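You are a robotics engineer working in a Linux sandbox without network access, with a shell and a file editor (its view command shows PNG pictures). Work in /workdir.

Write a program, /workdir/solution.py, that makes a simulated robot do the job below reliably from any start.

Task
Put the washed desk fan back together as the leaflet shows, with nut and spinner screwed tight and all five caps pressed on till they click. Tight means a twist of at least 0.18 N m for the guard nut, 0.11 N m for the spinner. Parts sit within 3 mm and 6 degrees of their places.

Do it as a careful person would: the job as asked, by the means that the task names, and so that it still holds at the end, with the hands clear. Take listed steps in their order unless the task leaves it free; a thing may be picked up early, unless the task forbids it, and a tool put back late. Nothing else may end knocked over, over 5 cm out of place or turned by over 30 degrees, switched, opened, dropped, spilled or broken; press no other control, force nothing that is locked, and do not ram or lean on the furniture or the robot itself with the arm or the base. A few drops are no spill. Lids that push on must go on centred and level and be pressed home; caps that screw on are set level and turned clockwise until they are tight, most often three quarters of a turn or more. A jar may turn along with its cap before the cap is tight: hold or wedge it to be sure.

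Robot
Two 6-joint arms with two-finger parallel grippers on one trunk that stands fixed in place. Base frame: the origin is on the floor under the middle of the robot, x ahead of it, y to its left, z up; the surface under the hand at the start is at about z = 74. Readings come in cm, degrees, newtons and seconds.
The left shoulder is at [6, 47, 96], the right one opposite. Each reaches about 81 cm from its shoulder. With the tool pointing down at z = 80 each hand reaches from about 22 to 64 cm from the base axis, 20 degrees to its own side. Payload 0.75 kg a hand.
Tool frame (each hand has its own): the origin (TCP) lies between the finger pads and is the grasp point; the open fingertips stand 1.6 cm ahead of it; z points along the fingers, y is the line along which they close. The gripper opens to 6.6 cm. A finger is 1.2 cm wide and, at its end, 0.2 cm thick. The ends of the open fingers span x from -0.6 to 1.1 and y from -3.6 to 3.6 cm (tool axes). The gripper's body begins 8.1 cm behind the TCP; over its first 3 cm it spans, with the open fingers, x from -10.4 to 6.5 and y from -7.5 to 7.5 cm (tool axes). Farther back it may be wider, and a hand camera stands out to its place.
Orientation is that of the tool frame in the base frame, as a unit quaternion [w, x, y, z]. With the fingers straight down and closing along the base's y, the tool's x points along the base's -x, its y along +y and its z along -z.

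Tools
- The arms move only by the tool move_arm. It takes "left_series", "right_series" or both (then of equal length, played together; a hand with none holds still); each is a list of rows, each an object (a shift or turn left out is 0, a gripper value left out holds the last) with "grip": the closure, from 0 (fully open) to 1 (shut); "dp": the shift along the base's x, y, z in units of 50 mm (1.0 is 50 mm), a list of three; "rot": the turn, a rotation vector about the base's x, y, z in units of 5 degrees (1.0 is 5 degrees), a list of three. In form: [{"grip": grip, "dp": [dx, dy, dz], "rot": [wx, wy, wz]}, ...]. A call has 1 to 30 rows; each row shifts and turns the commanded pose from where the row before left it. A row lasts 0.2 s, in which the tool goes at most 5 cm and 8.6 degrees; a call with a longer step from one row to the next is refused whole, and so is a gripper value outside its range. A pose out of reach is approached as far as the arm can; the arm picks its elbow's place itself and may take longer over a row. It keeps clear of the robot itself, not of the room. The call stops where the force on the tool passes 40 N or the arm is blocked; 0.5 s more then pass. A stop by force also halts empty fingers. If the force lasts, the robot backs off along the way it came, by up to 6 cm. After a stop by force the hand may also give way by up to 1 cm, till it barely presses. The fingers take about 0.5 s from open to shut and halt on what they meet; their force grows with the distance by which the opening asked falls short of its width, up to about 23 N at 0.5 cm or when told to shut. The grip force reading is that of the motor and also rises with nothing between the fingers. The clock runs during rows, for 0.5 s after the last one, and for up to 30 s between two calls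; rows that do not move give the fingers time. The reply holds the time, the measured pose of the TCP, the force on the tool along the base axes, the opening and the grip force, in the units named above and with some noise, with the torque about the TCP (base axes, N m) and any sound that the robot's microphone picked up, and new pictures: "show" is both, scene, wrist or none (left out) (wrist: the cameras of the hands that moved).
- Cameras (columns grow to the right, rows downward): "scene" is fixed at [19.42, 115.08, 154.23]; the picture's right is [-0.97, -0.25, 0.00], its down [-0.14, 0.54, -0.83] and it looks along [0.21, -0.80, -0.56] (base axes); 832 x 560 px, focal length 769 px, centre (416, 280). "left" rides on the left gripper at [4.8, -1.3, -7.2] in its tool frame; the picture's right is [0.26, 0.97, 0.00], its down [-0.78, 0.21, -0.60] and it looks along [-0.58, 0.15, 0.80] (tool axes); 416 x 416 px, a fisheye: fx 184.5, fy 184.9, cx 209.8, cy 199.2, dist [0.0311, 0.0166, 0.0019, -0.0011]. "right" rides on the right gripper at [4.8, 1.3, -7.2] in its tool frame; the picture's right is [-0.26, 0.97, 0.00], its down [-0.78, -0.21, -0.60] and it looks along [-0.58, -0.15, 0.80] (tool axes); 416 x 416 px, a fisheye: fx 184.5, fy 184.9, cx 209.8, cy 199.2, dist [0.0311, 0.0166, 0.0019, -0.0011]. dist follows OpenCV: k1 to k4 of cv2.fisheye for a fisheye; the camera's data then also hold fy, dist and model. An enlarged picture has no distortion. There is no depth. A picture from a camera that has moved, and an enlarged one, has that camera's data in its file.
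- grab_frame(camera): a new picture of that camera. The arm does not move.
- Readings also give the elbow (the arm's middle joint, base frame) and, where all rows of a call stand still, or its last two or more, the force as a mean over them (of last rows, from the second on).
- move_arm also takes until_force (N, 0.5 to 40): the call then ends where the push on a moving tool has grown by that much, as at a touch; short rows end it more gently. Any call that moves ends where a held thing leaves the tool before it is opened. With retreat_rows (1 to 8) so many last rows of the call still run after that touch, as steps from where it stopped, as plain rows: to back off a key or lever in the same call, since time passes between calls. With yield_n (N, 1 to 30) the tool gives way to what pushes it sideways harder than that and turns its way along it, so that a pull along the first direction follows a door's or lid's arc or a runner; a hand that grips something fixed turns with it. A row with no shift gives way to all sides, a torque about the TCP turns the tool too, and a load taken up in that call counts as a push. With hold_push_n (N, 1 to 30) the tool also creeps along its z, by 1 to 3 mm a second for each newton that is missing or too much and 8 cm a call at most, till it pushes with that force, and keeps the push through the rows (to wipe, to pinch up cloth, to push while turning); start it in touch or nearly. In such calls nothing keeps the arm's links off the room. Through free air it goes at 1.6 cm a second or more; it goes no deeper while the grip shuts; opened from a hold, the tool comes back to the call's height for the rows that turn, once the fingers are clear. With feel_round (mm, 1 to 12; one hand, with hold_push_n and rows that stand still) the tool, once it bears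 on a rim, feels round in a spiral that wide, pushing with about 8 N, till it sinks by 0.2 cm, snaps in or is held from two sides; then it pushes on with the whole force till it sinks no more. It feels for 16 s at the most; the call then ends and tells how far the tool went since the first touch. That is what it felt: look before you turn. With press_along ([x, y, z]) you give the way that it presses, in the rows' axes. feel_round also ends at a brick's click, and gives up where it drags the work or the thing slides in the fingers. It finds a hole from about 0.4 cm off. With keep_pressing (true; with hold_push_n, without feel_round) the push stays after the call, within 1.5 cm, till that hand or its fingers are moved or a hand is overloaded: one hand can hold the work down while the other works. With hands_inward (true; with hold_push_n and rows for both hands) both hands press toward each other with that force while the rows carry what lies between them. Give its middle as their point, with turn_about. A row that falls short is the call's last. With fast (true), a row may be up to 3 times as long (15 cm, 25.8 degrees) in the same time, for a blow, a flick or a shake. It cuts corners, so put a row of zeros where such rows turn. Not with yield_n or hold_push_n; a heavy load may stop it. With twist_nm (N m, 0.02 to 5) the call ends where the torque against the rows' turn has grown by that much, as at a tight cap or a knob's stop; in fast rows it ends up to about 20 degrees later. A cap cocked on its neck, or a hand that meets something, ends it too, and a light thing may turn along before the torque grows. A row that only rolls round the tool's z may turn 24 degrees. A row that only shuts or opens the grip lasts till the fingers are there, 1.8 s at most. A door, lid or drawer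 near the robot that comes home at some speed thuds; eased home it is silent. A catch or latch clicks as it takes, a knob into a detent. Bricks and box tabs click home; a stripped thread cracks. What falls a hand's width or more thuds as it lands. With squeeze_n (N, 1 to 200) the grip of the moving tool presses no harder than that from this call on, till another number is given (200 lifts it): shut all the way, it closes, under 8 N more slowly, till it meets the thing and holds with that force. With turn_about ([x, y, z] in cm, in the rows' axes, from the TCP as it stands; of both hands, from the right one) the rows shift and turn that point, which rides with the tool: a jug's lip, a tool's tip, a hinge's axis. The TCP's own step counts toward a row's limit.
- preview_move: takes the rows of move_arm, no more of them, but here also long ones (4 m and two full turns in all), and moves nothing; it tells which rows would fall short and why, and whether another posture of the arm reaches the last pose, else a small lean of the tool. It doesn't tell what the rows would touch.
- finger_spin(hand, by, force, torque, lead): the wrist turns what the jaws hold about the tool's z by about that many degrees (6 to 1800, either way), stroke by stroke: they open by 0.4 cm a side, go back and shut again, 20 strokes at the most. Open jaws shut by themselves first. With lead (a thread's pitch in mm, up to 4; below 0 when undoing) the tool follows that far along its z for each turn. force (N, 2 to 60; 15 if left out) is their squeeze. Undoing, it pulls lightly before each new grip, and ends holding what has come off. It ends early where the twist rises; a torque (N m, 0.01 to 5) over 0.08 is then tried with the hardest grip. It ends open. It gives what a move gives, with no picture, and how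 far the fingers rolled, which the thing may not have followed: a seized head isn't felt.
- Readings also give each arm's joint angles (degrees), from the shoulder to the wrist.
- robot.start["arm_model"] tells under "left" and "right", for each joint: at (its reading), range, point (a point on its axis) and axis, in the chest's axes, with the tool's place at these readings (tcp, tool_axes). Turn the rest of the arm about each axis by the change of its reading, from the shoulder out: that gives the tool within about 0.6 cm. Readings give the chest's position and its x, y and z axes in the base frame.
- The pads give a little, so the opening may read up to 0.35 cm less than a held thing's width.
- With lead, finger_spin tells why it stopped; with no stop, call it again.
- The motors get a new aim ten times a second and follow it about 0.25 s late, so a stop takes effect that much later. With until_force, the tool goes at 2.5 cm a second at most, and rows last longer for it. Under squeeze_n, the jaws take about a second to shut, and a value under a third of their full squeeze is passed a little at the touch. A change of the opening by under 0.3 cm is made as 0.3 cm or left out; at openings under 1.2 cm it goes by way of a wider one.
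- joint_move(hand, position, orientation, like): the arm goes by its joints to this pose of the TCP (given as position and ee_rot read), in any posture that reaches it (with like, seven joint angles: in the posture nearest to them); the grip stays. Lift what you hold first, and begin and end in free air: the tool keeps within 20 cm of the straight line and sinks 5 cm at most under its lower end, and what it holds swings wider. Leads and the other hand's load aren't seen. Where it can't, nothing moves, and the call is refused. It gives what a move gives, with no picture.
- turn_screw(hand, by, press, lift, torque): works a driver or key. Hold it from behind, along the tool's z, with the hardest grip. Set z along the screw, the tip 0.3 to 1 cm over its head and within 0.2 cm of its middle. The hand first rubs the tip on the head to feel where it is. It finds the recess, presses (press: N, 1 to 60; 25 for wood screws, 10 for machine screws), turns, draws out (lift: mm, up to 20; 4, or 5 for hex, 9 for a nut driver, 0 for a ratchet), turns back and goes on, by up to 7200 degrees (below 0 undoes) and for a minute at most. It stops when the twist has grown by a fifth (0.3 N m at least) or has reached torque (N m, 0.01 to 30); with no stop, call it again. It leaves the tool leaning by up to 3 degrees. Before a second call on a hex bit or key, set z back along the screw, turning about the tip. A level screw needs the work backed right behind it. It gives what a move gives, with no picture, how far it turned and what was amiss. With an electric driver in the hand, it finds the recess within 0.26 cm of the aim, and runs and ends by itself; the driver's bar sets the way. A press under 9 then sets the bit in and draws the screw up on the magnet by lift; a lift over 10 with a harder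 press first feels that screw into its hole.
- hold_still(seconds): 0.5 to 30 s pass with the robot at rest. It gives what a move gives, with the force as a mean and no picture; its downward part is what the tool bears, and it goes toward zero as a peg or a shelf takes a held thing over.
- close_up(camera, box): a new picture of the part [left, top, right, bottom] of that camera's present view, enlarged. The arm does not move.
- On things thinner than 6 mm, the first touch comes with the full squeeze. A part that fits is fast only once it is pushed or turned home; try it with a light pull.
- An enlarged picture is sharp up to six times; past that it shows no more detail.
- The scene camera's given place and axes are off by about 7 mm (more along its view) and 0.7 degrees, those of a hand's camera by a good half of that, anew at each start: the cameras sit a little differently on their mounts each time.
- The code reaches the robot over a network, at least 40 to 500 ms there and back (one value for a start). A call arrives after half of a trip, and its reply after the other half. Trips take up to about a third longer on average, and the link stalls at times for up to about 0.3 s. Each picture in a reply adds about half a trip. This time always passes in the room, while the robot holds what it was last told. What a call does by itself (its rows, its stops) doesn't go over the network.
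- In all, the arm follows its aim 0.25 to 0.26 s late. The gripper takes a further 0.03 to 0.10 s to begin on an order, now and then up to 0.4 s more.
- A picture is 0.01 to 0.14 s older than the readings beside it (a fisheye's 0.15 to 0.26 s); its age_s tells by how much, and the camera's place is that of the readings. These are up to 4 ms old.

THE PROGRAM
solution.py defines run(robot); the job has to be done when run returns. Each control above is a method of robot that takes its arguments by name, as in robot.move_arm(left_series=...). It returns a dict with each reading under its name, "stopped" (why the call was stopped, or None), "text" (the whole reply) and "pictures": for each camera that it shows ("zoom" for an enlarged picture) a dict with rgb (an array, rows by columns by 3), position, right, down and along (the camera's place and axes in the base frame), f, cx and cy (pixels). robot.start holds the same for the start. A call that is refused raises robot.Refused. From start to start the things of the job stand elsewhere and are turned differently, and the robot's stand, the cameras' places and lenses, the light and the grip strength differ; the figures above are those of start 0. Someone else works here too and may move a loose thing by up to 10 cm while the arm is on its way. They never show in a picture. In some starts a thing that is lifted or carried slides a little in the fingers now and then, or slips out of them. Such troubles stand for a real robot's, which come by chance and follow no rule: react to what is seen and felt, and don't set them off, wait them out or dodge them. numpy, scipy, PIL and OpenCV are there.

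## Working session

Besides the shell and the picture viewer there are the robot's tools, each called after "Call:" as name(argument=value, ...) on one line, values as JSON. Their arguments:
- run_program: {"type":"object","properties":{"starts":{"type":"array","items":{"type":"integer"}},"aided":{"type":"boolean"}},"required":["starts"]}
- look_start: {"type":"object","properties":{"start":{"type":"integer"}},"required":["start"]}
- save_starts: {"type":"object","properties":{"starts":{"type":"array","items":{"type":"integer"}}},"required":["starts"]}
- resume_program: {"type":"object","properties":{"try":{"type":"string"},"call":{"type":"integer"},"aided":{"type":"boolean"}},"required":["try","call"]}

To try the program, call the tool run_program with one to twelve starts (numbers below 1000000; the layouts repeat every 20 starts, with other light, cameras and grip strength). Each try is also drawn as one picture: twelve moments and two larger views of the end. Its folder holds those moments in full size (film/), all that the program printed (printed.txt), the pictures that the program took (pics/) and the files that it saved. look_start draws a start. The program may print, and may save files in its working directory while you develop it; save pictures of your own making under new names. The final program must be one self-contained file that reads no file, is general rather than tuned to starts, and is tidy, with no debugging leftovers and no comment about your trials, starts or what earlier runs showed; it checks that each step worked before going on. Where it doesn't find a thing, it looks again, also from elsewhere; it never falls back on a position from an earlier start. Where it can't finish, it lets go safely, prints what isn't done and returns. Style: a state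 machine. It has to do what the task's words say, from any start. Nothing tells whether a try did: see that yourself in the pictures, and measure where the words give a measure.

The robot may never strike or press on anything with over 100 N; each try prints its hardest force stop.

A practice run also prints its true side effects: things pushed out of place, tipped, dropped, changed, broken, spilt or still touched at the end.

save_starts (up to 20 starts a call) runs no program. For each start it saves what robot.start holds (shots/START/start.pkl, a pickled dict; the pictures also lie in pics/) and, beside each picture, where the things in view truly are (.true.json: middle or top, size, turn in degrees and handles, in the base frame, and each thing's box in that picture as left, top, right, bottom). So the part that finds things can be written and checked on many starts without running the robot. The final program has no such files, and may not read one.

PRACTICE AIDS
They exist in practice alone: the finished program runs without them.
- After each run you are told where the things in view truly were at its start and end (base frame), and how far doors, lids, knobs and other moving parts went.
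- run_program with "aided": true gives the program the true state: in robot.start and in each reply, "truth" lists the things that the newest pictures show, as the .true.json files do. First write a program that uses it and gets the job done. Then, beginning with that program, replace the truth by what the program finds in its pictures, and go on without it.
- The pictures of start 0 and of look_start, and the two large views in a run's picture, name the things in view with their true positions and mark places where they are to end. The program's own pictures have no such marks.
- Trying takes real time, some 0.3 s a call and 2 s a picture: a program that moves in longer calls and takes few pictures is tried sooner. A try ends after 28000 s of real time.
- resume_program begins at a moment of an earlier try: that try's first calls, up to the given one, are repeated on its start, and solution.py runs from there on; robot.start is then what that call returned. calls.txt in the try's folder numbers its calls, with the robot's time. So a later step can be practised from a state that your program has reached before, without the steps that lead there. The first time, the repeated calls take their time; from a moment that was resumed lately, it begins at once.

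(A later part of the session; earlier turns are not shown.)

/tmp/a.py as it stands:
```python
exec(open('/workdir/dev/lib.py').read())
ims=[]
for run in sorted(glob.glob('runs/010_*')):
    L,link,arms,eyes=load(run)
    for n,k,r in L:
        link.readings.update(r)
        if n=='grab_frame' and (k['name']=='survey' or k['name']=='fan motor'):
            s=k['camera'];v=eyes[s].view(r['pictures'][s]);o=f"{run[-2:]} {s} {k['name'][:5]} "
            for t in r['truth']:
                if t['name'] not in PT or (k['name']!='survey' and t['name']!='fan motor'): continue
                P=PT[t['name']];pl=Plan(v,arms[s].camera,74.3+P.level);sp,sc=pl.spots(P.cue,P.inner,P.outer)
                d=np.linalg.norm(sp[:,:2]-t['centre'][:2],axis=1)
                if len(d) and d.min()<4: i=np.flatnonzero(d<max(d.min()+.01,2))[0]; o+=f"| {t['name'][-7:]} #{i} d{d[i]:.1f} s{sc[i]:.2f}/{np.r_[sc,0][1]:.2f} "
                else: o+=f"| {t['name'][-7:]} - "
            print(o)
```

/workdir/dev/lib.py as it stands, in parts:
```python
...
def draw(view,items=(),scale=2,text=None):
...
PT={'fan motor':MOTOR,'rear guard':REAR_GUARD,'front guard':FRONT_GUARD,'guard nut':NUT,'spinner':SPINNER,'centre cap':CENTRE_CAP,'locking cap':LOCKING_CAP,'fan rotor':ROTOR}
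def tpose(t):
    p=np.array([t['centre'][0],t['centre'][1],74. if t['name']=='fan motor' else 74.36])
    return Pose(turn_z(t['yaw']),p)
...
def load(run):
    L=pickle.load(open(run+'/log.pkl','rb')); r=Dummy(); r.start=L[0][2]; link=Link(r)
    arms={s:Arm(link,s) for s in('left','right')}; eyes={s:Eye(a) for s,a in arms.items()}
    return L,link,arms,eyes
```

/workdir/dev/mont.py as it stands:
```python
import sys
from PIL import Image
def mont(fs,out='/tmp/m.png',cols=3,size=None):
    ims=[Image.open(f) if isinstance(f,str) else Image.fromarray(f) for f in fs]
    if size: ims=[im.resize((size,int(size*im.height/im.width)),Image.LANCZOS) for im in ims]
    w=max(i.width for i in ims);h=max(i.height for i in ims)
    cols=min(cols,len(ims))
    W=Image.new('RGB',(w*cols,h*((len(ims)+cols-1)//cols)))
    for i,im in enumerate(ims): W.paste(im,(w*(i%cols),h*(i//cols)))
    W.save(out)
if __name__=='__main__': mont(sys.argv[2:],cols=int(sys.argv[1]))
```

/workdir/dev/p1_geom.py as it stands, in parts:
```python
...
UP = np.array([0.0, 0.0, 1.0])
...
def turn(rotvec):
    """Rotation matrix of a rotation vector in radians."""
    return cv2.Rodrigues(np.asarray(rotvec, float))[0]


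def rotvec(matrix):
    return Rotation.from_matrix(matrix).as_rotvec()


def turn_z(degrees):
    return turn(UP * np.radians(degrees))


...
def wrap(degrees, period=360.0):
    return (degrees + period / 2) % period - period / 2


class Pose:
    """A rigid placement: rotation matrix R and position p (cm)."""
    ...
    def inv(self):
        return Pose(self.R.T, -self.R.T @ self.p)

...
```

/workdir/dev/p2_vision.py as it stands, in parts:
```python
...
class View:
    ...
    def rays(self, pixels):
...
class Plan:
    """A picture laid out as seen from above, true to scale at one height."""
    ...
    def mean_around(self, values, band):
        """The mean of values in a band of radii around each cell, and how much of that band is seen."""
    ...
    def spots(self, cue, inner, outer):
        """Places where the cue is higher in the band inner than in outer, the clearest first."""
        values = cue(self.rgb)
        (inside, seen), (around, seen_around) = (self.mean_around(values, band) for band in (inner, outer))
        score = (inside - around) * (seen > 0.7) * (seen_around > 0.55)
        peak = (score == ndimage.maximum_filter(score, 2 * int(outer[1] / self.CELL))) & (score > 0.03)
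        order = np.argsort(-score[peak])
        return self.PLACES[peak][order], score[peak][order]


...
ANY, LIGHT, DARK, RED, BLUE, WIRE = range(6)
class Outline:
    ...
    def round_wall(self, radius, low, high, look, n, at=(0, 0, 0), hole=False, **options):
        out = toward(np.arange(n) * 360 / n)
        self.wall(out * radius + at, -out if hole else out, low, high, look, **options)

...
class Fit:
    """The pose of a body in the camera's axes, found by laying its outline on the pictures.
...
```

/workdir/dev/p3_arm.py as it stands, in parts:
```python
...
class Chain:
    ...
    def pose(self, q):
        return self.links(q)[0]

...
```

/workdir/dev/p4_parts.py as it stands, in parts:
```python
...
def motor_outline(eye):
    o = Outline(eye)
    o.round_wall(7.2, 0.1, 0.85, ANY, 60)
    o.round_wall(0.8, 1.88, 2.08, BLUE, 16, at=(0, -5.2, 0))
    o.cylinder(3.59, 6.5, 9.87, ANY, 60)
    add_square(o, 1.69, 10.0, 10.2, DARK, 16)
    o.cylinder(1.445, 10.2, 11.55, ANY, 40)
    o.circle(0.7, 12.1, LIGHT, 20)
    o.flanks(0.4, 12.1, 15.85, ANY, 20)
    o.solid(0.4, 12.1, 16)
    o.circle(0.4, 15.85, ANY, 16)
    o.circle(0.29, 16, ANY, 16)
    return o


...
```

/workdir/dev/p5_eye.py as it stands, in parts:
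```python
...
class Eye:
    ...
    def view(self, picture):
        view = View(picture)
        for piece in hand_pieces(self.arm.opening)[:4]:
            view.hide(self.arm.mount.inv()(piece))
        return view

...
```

```bash
cd /workdir; python3 - <<'E'
p='dev/p2_vision.py'; s=open(p).read()
s=s.replace('''        score = (inside - around) * (seen > 0.7) * (seen_around > 0.55)
''','''        uneven = np.sqrt(np.maximum(self.mean_around(values ** 2, outer)[0] - around ** 2, 0))
        score = (inside - around - 0.7 * uneven) * (seen > 0.7) * (seen_around > 0.55)
''').replace("score > 0.03","score > 0.02")
open(p,'w').write(s)
p='dev/p4_parts.py'; s=open(p).read()
s=s.replace("    o.round_wall(0.8, 1.88, 2.08, BLUE, 16, at=(0, -5.2, 0))\n","")
open(p,'w').write(s)
E
OMP_NUM_THREADS=1 python3 /tmp/a.py | cut -c1-170
cat > /tmp/b.py <<'E'
exec(open('/workdir/dev/lib.py').read())
def best_fit(views,outline,pose,yaws,slack):
    return max((Fit(views,outline,pose@Pose(turn_z(y)),slack) for y in yaws),key=lambda f:f.share)
def lock_on(views,part,guess):
    f=best_fit(views[:1],part.outline,guess,(0,30,60),[1.2,1.2,1.5,4,4,12])
    f=best_fit(views,part.outline,f.pose,np.arange(7)*90/7,[.5,.5,.8,3,3,5])
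    return Fit(views,part.outline,f.pose,[.2,.2,.4,2,2,2])
ims=[]
for run in sorted(glob.glob('runs/010_*')):
    L,link,arms,eyes=load(run);T={};res=[]
    for i,(n,k,r) in enumerate(L):
        link.readings.update(r); T.update({t['name']:t for t in r.get('truth',[])})
        if n=='close_up':
            s=k['camera'];vs=[eyes[s].view(L[i-1][2]['pictures'][s]),eyes[s].view(r['pictures']['zoom'])];P=PT[k['name']];cam=arms[s].camera
            sp,sc=Plan(vs[0],cam,74.3+P.level).spots(P.cue,P.inner,P.outer); t0=time.time()
            fs=[lock_on(vs,P,cam.inv()@Pose(p=x+UP*74.3)) for x in sp[:2]]
            if not fs: print('none');continue
            f=max(fs,key=lambda f:f.share);w=cam@f.pose;tp=tpose(T[k['name']])
            print(run[-2:],s,k['name'],[round(x.share,2) for x in fs],f.count,w.p-tp.p,round(w.tilt,1),round(wrap(w.yaw-tp.yaw,90),1),f.doubt,round(time.time()-t0,1))
            ims.append(draw(vs[1],[(P.outline,f.pose)],1,f'{f.share:.2f}')); res.append((s,k['name'],arms[s].q,f,tp))
    pickle.dump([(a,b,c,d.pose.R,d.pose.p,d.share,d.doubt,e.R,e.p) for a,b,c,d,e in res],open(f'/tmp/cal{run[-2:]}.pkl','wb'))
mont(ims[:24],cols=6,size=330)
E
OMP_NUM_THREADS=1 python3 /tmp/b.py
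```

```text
22 left surve | n motor - | r guard #0 d1.8 s0.09/0.00 | n rotor #0 d0.6 s0.35/0.17 | t guard - | ard nut #0 d1.4 s0.61/0.24 | spinner - | tre cap - | ing cap - | ing cap
22 left fan m | n motor #0 d0.8 s0.51/0.36 
22 left fan m | n motor #0 d0.2 s0.43/0.32 
22 left fan m | n motor - 
22 right surve | n motor #0 d1.2 s0.85/0.46 | r guard - | n rotor - | t guard #0 d2.9 s0.14/0.00 | ard nut - | spinner #0 d1.5 s0.71/0.43 | tre cap #0 d2.2 s0.66/0.07 | i
22 right fan m | n motor #0 d1.1 s0.54/0.46 
22 right fan m | n motor #0 d0.6 s0.78/0.55 
22 right fan m | n motor #0 d0.9 s1.00/0.71 
31 left surve | n motor #0 d1.3 s0.71/0.33 | r guard #0 d1.9 s0.04/0.00 | n rotor #0 d2.7 s0.31/0.05 | t guard - | ard nut #0 d2.0 s0.54/0.30 | spinner - | tre cap #10 d4
31 left fan m | n motor #0 d1.9 s0.57/0.38 
31 left fan m | n motor #0 d0.6 s0.68/0.33 
31 left fan m | n motor #0 d1.5 s0.75/0.35 
31 right surve | n motor #6 d0.5 s0.32/0.45 | r guard - | n rotor - | t guard #0 d2.1 s0.11/0.00 | ard nut - | spinner #0 d1.1 s0.72/0.33 | tre cap #0 d0.9 s0.69/0.29 | i
31 right fan m | n motor - 
31 right fan m | n motor #0 d0.4 s0.67/0.54 
31 right fan m | n motor #0 d0.4 s0.88/0.61 
36 left surve | n motor #0 d1.0 s0.74/0.51 | r guard #0 d1.7 s0.14/0.00 | n rotor #0 d1.0 s0.39/0.13 | t guard - | ard nut #0 d1.3 s0.72/0.37 | spinner #17 d2.4 s0.12/0.3
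36 left fan m | n motor #0 d0.4 s0.75/0.63 
36 left fan m | n motor #0 d0.4 s0.52/0.35 
36 left fan m | n motor #0 d1.0 s0.79/0.52 
36 right surve | n motor - | r guard - | n rotor - | t guard #0 d1.2 s0.17/0.00 | ard nut - | spinner #0 d0.0 s0.80/0.45 | tre cap #0 d0.3 s0.56/0.16 | ing cap #0 d0.3 s1
36 right fan m | n motor #0 d1.6 s0.52/0.34 
36 right fan m | n motor #0 d1.6 s0.54/0.47 
36 right fan m | n motor #0 d1.3 s0.65/0.47 
37 left surve | n motor - | r guard #0 d1.7 s0.12/0.00 | n rotor #0 d2.5 s0.40/0.11 | t guard - | ard nut #0 d2.1 s0.51/0.17 | spinner - | tre cap - | ing cap - | ing cap
37 left fan m | n motor #2 d3.0 s0.41/0.41 
37 left fan m | n motor #5 d1.7 s0.34/0.39 
37 left fan m | n motor #0 d0.8 s0.55/0.32 
37 right surve | n motor #0 d0.6 s0.75/0.47 | r guard - | n rotor - | t guard #0 d2.2 s0.13/0.00 | ard nut #0 d2.5 s0.48/0.20 | spinner #1 d1.7 s0.54/0.54 | tre cap #0 d2
37 right fan m | n motor #0 d1.1 s0.80/0.36 
37 right fan m | n motor #0 d0.7 s0.64/0.62 
37 right fan m | n motor #0 d0.6 s0.86/0.80 
22 left rear guard [0.85] 1322 [-0.09 -0.9   0.32] 1.7 -2.2 [0.02 0.01 0.04 0.16 0.19 0.07] 4.3
22 left rear guard [0.85] 1588 [-0.03 -0.58  0.15] 0.7 -2.5 [0.02 0.01 0.02 0.17 0.14 0.09] 4.6
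22 left rear guard [0.87] 1570 [ 0.33 -0.3   0.33] 1.9 -1.7 [0.01 0.01 0.02 0.15 0.16 0.06] 4.9
22 left fan motor [0.72, 0.25] 778 [-0.21 -1.07  0.56] 1.8 -1.1 [0.02 0.02 0.03 0.09 0.15 0.73] 3.5
22 left fan motor [0.71, 0.39] 764 [ 0.21 -0.47  0.46] 1.9 0.2 [0.02 0.02 0.02 0.14 0.12 0.77] 4.9
22 left fan motor [0.38, 0.4] 748 [18.74  8.67 -0.96] 5.0 -10.5 [0.14 0.08 0.07 0.41 0.33 1.19] 2.9
22 right front guard [0.89] 1372 [0.58 0.18 0.38] 3.5 -6.1 [0.01 0.01 0.02 0.13 0.12 0.07] 4.1
22 right front guard [0.85] 1554 [0.72 0.55 0.91] 4.7 -6.4 [0.01 0.01 0.02 0.14 0.13 0.08] 4.9
22 right front guard [0.89] 1544 [-0.    0.75 -0.03] 4.9 -5.7 [0.01 0.01 0.02 0.12 0.12 0.07] 4.4
22 right fan motor [0.74, 0.51] 525 [0.07 0.66 0.25] 4.5 -5.4 [0.02 0.02 0.04 0.09 0.16 0.75] 3.0
22 right fan motor [0.74, 0.38] 764 [-0.03  0.84  0.59] 5.8 -4.4 [0.02 0.02 0.03 0.17 0.13 0.86] 3.3
22 right fan motor [0.71, 0.3] 774 [0.44 0.82 0.76] 4.4 -5.8 [0.02 0.02 0.03 0.1  0.12 0.66] 3.9
31 left rear guard [0.9] 1472 [ 0.89  1.08 -0.14] 5.5 -0.4 [0.01 0.01 0.03 0.16 0.14 0.06] 4.7
31 left rear guard [0.88] 1581 [ 1.05 -0.56  0.84] 4.2 -1.9 [0.02 0.01 0.02 0.17 0.14 0.09] 4.8
31 left rear guard [0.9] 1606 [ 0.16  0.79 -0.75] 4.7 -0.5 [0.01 0.01 0.02 0.14 0.15 0.06] 4.9
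31 left fan motor [0.72, 0.47] 780 [ 1.51  0.96 -0.79] 5.1 0.4 [0.02 0.03 0.03 0.13 0.1  0.7 ] 3.6
31 left fan motor [0.77, 0.46] 756 [ 0.55 -0.49 -0.16] 4.0 -1.4 [0.02 0.02 0.03 0.16 0.15 0.88] 3.7
31 left fan motor [0.73, 0.52] 485 [ 1.62 -0.27  0.66] 5.0 -0.0 [0.02 0.02 0.04 0.11 0.15 0.85] 2.4
31 right front guard [0.87] 1380 [-0.12  0.68  0.12] 2.0 0.1 [0.01 0.01 0.02 0.13 0.12 0.07] 3.9
31 right front guard [0.77] 1552 [0.53 0.2  0.41] 2.2 -0.5 [0.01 0.01 0.02 0.14 0.14 0.09] 4.1
31 right front guard [0.84] 1548 [-0.19  0.4  -0.18] 1.8 0.0 [0.01 0.01 0.02 0.13 0.13 0.08] 4.1
31 right fan motor [0.41, 0.4] 150 [14.02  7.02 -1.84] 9.1 -38.9 [0.14 0.1  0.13 0.47 0.69 2.  ] 2.2
31 right fan motor [0.73, 0.33] 754 [0.11 0.4  0.32] 1.4 0.6 [0.02 0.02 0.03 0.15 0.16 0.91] 3.6
31 right fan motor [0.69, 0.38] 778 [0.06 0.98 0.61] 2.0 0.4 [0.02 0.02 0.03 0.11 0.14 0.71] 2.9
36 left rear guard [0.9, 0.17] 1424 [-0.18 -0.76  0.13] 2.3 -0.3 [0.01 0.01 0.02 0.17 0.13 0.07] 7.7
36 left rear guard [0.88] 1614 [-0.42 -0.26 -0.3 ] 2.0 0.0 [0.02 0.01 0.02 0.15 0.13 0.07] 4.0
36 left rear guard [0.92] 1567 [ 0.3  -0.34  0.4 ] 2.1 0.2 [0.01 0.01 0.02 0.15 0.14 0.05] 4.5
36 left fan motor [0.8, 0.3] 768 [-0.2  -0.8   0.31] 1.8 0.1 [0.01 0.01 0.03 0.09 0.09 0.54] 3.0
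36 left fan motor [0.84, 0.46] 756 [ 0.17 -0.    0.21] 1.2 1.2 [0.02 0.02 0.03 0.18 0.11 0.77] 3.8
36 left fan motor [0.78, 0.36] 740 [-0.77 -0.32 -0.23] 1.9 0.4 [0.01 0.01 0.03 0.12 0.07 0.53] 3.0
36 right front guard [0.86] 1353 [ 0.02 -0.27 -0.02] 0.3 -1.2 [0.01 0.02 0.02 0.12 0.12 0.07] 4.0
36 right front guard [0.87] 1558 [0.03 0.07 0.16] 1.0 -1.2 [0.01 0.01 0.02 0.13 0.13 0.08] 4.6
36 right front guard [0.89] 1458 [-0.14 -0.33 -0.15] 0.7 -1.4 [0.01 0.01 0.02 0.13 0.13 0.08] 4.5
36 right fan motor [0.77, 0.43] 460 [ 0.21 -0.59 -0.42] 0.8 -2.6 [0.03 0.03 0.05 0.16 0.26 1.06] 3.2
36 right fan motor [0.74, 0.36] 766 [ 0.13 -0.26 -0.19] 1.1 -1.9 [0.02 0.02 0.02 0.15 0.1  0.74] 3.0
36 right fan motor [0.74, 0.41] 778 [ 0.21 -0.17 -0.09] 0.8 -0.9 [0.03 0.01 0.03 0.08 0.15 0.61] 3.3
37 left rear guard [0.92] 1458 [ 0.57  1.26 -0.36] 4.2 -0.7 [0.01 0.01 0.03 0.23 0.19 0.06] 4.5
37 left rear guard [0.87] 1562 [0.9  0.26 0.33] 3.5 -1.6 [0.02 0.01 0.02 0.17 0.14 0.09] 5.0
37 left rear guard [0.9, 0.42] 1610 [-0.25  0.9  -0.78] 3.8 -1.7 [0.01 0.01 0.02 0.13 0.15 0.07] 8.8
37 left fan motor [0.29, 0.45] 392 [22.32 12.21 -0.66] 7.2 -3.7 [0.09 0.14 0.11 0.59 0.41 1.58] 2.5
37 left fan motor [0.29, 0.55] 729 [  5.19 -20.87   0.67] 3.5 -17.2 [0.09 0.07 0.06 0.36 0.41 1.63] 3.6
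37 left fan motor [0.73, 0.48] 753 [ 1.25  0.59 -0.17] 4.0 -1.7 [0.03 0.02 0.03 0.09 0.16 0.66] 3.7
37 right front guard [0.92] 1484 [0.44 0.78 0.08] 2.5 -2.2 [0.01 0.01 0.02 0.15 0.15 0.08] 3.9
37 right front guard [0.85] 1554 [ 0.72 -0.12  0.43] 1.8 -3.2 [0.01 0.01 0.02 0.14 0.14 0.08] 4.1
37 right front guard [0.9] 1542 [0.15 0.88 0.15] 3.2 -2.0 [0.01 0.01 0.02 0.12 0.12 0.07] 4.0
37 right fan motor [0.81, 0.41] 750 [-0.17  1.6   0.27] 3.3 -2.1 [0.01 0.01 0.03 0.09 0.08 0.48] 3.1
37 right fan motor [0.73, 0.36] 760 [0.25 1.08 0.81] 3.2 -3.9 [0.02 0.02 0.03 0.18 0.11 0.8 ] 3.8
37 right fan motor [0.77, 0.21] 772 [0.4  1.26 0.56] 2.6 -3.2 [0.01 0.01 0.03 0.12 0.07 0.49] 3.9
```

View /tmp/m.png

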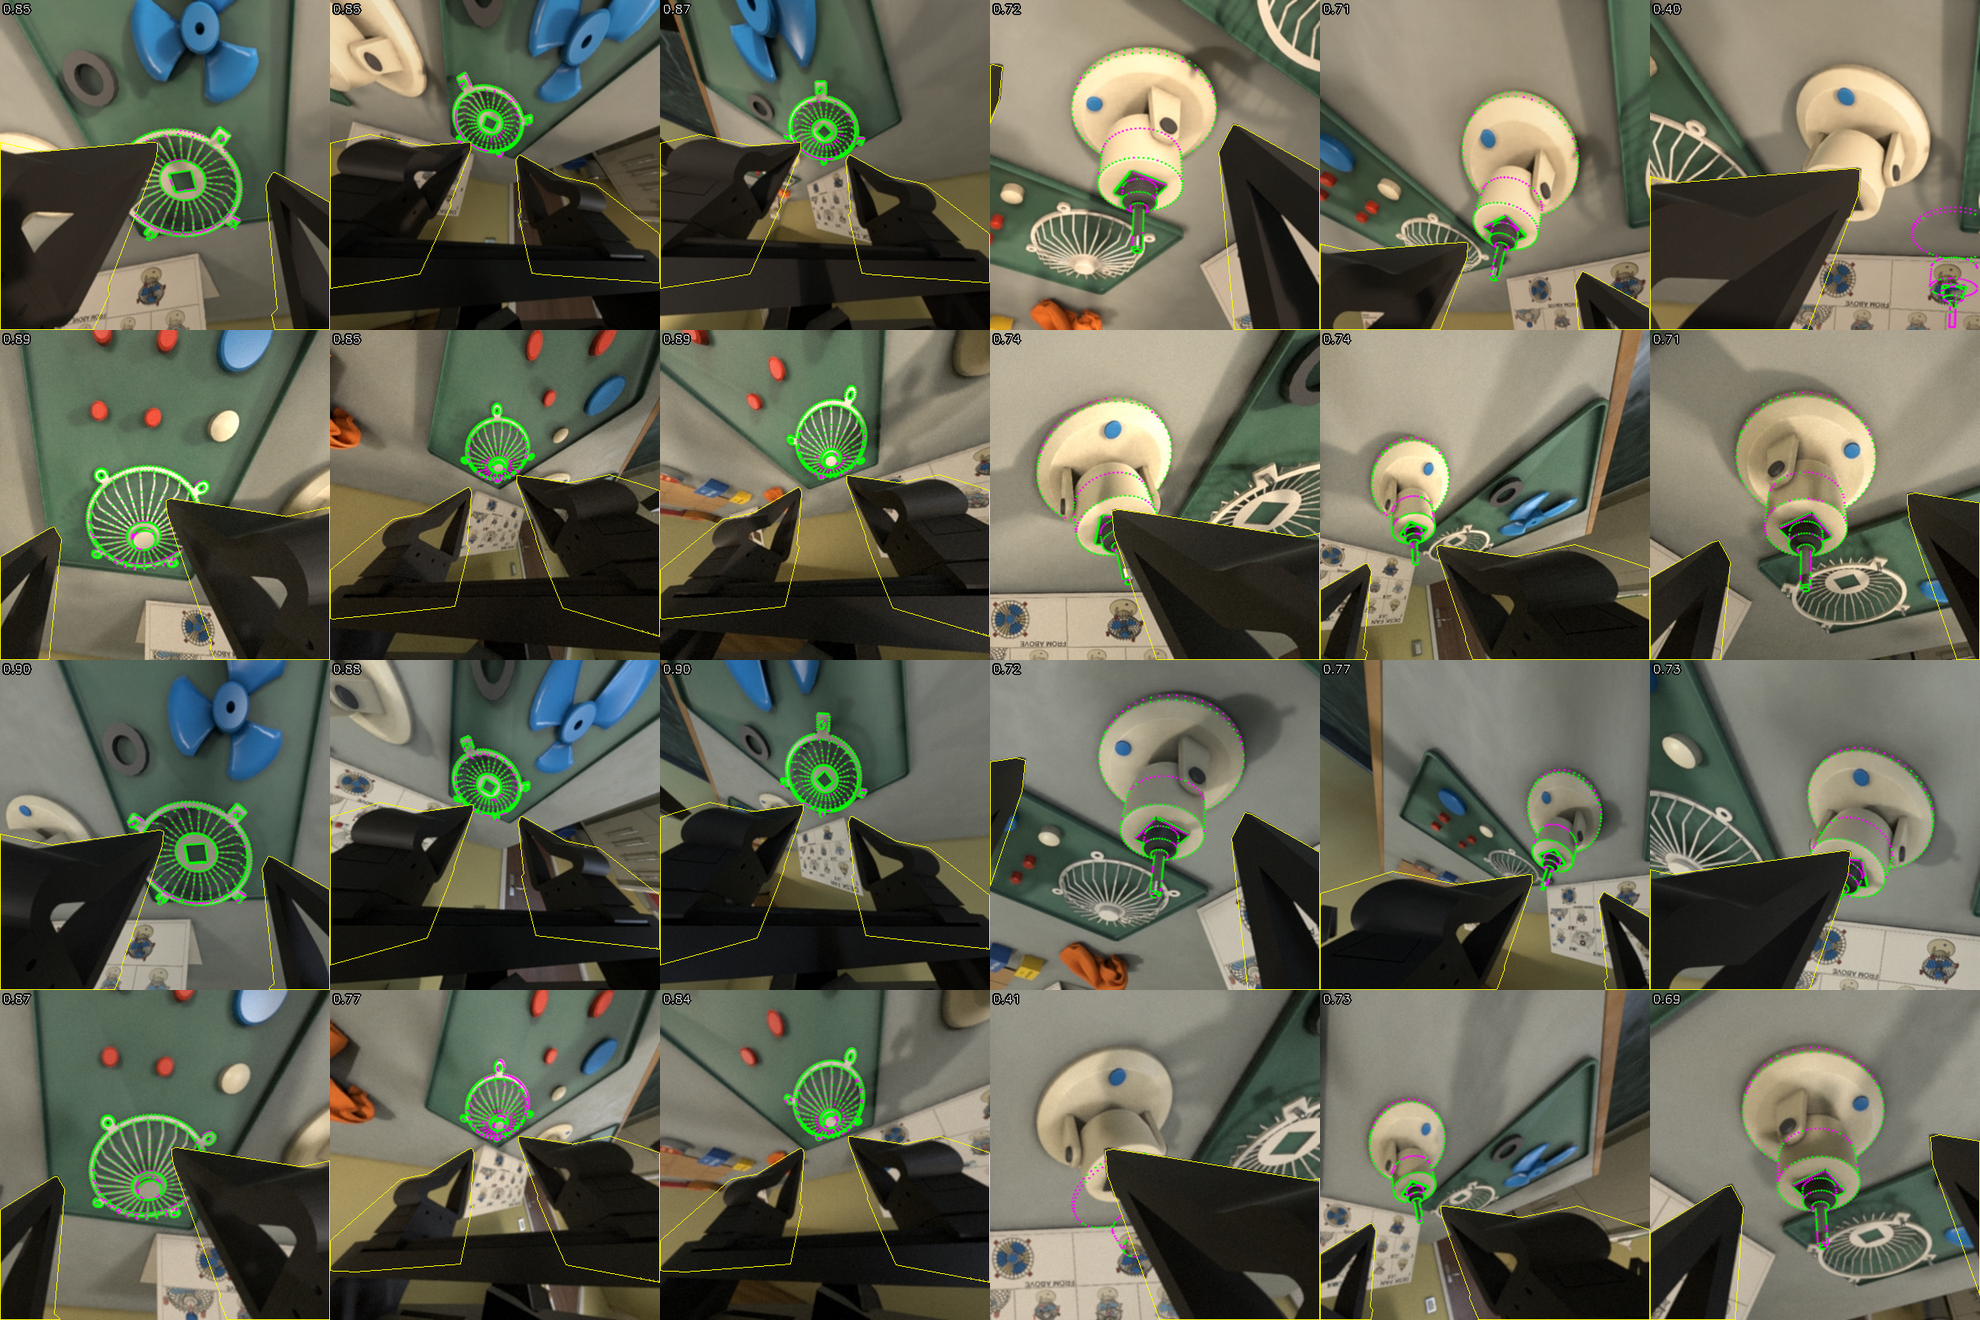

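```bash
cd /workdir; cat > /tmp/c.py <<'E'
exec(open('/workdir/dev/lib.py').read())
for run in ('runs/010_start22','runs/005_start0'):
  L,link,arms,eyes=load(run)
  for n,k,r in [x for x in L if x[0]=='close_up'][:16:3]:
    lens=eyes[k['camera']].lens;b=k['box'];p=r['pictures']['zoom']
    u=np.array([[x,y] for x in np.linspace(b[0],b[2],3) for y in np.linspace(b[1],b[3],3)])-.5;ra=lens.rays(u);xy=ra[:,:2]/ra[:,2:]
    print(np.array(b),np.shape(p['rgb']),'win',np.array([-p['cx'],-p['cy'],416-p['cx'],416-p['cy']])/p['f'],'corners',xy.min(0),xy.max(0),'mid',xy[4],'edges',np.r_[xy[1,0],xy[3,1],xy[7,0],xy[5,1]])
E
python3 /tmp/c.py
cat > /tmp/d.py <<'E'
exec(open('/workdir/dev/lib.py').read())
from scipy.optimize import least_squares
for run in sorted(glob.glob('runs/010_*')):
    L,link,arms,eyes=load(run); S=[x for x in pickle.load(open(f'/tmp/cal{run[-2:]}.pkl','rb')) if x[5]>.62]
    for side,a in arms.items():
        s=[x for x in S if x[0]==side]; names=sorted({x[1] for x in s}); base={}
        obs=[]
        for _,nm,q,R,p,sh,doubt,tR,tp in s:
            pc=Pose(R,p);w=a.chain.pose(q)@a.mount@pc
            if nm not in base: base[nm]=(Pose(turn_z(w.yaw),[*w.p[:2],tp[2]]),Pose(tR,tp))
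            pc=pc@Pose(turn_z(90*round((base[nm][0].yaw-w.yaw)/90))); obs.append((names.index(nm),q,pc,np.hypot(doubt,[.04]*3+[.15]*3)))
        def lm(x,i): b=base[names[i]][0];y=x[13+3*i:];return Pose(b.R@turn_z(y[2]),b.p+[y[0],y[1],x[12]])
        def f(x,raw=False):
            M=a.mount@Pose(turn(np.radians(x[9:12])),x[6:9]);o=[]
            for i,q,pc,sd in obs:
                e=lm(x,i).inv()@a.chain.pose(q+x[:6])@M@pc; o.append(np.r_[e.p,np.degrees(rotvec(e.R))]/(1 if raw else sd))
            return np.array(o) if raw else np.r_[np.ravel(o),x/np.r_[1.2,.5,.5,3,1.5,2.5,.05,.05,.05,.3,.3,.3,.3,[10]*3*len(names)]]
        x=least_squares(f,np.zeros(13+3*len(names)),loss='soft_l1',f_scale=2).x
        print(run[-2:],side,len(obs),x[:6],x[6:13],'res',np.sqrt((f(x,True)**2).mean(0)),[np.r_[(lm(x,i).p-base[n][1].p)[:2],wrap(lm(x,i).yaw-base[n][1].yaw,90)] for i,n in enumerate(names)])
E
OMP_NUM_THREADS=1 python3 /tmp/d.py
```

```text
[ 67  67 298 298] (416, 416, 3) win [-1.17 -1.07  0.63  0.73] corners [-1.16 -1.07] [0.61 0.73] mid [-0.15 -0.09] edges [-0.95 -0.85  0.51  0.59]
[152 123 299 269] (416, 416, 3) win [-0.34 -0.47  0.55  0.43] corners [-0.34 -0.47] [0.55 0.43] mid [ 0.09 -0.02] edges [-0.32 -0.44  0.52  0.4 ]
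[121  57 352 288] (416, 416, 3) win [-0.64 -1.19  1.19  0.64] corners [-0.64 -1.19] [1.19 0.64] mid [ 0.15 -0.15] edges [-0.52 -0.94  0.94  0.52]
[185  81 345 242] (416, 416, 3) win [-0.15 -0.89  1.02  0.28] corners [-0.15 -0.89] [1.02 0.28] mid [ 0.31 -0.21] edges [-0.14 -0.75  0.89  0.24]
[153.55 126.93 247.27 220.66] (416, 416, 3) win [-0.33 -0.42  0.22  0.12] corners [-0.33 -0.42] [0.22 0.12] mid [-0.05 -0.14] edges [-0.32 -0.41  0.21  0.12]
[163.92  34.62 281.77 152.47] (416, 416, 3) win [-0.39 -1.24  0.6  -0.26] corners [-0.33 -1.24] [ 0.54 -0.26] mid [ 0.08 -0.63] edges [-0.28 -1.17  0.46 -0.26]
[104.78  11.07 318.42 224.71] (416, 416, 3) win [-0.95 -1.76  1.    0.19] corners [-0.95 -1.72] [1.   0.16] mid [ 0.01 -0.47] edges [-0.67 -1.47  0.7   0.14]
[121.09   0.   341.65 191.74] (416, 416, 3) win [-0.82 -2.14  2.14  0.82] corners [-0.82 -2.13] [ 1.41 -0.04] mid [ 0.13 -0.62] edges [-0.57 -1.65  0.95 -0.04]
[173.84  73.6  271.64 171.4 ] (416, 416, 3) win [-0.25 -0.82  0.42 -0.15] corners [-0.23 -0.82] [ 0.4  -0.15] mid [ 0.07 -0.44] edges [-0.21 -0.79  0.37 -0.15]
[150.75  79.68 272.99 201.92] (416, 416, 3) win [-0.38 -0.77  0.41  0.02] corners [-0.38 -0.77] [0.41 0.02] mid [ 0.01 -0.33] edges [-0.34 -0.74  0.37  0.01]
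22 left 5 [ 0.1   0.22 -0.08 -0.55  1.19  2.61] [-0.02  0.02 -0.01  0.07  0.13  0.13 -0.12] res [0.02 0.01 0.05 0.13 0.09 0.32] [array([-0.32,  0.11,  1.56]), array([-0.36,  0.13,  0.14])]
22 right 6 [-0.09  0.21 -0.19 -3.31  1.1  -4.5 ] [ 0.01  0.02  0.    0.18  0.05 -0.07 -0.06] res [0.01 0.01 0.06 0.13 0.08 0.46] [array([ 0.66, -1.32, -0.55]), array([-0.01, -1.31, -0.83])]
31 left 6 [-0.15  0.03 -0.15  5.23  1.35 -1.94] [-0.03  0.03  0.02 -0.09 -0.11  0.07 -0.08] res [0.02 0.01 0.11 0.17 0.14 0.2 ] [array([-1.57, -1.87, -1.06]), array([-0.94, -1.91, -1.13])]
31 right 5 [ 0.06  0.08  0.16 -2.14  0.76  1.33] [-0.    0.03 -0.02 -0.08  0.12  0.12 -0.18] res [0.03 0.03 0.03 0.14 0.08 0.2 ] [array([ 0.25, -0.61, -0.14]), array([-0.11, -0.82, -0.72])]
36 left 6 [ 0.07 -0.17  0.37 -2.48  0.18  1.62] [-0.02  0.02 -0.04 -0.07 -0.22 -0.11  0.04] res [0.04 0.03 0.04 0.15 0.13 0.11] [array([0.25, 0.79, 1.24]), array([-0.07,  0.79,  0.64])]
36 right 6 [-0.04  0.12 -0.23 -0.73 -0.38 -0.94] [-0.01  0.01  0.02  0.21  0.26  0.18 -0.02] res [0.01 0.01 0.07 0.1  0.12 0.48] [array([ 0.55, -0.2 , -0.51]), array([ 0.36, -0.25, -0.13])]
37 left 4 [-0.09 -0.24 -0.09  4.16 -0.67 -1.05] [ 0.    0.01  0.   -0.06  0.08  0.06  0.06] res [0.01 0.   0.11 0.1  0.19 0.06] [array([-1.  , -1.22, -2.02]), array([-0.36, -1.24, -0.78])]
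37 right 6 [-0.03  0.12  0.32 -1.52  1.7  -1.96] [-0.    0.01 -0.02 -0.12 -0.05 -0.06 -0.18] res [0.03 0.01 0.03 0.13 0.08 0.45] [array([-0.32, -0.44, -0.58]), array([-0.72, -0.54,  0.06])]
```

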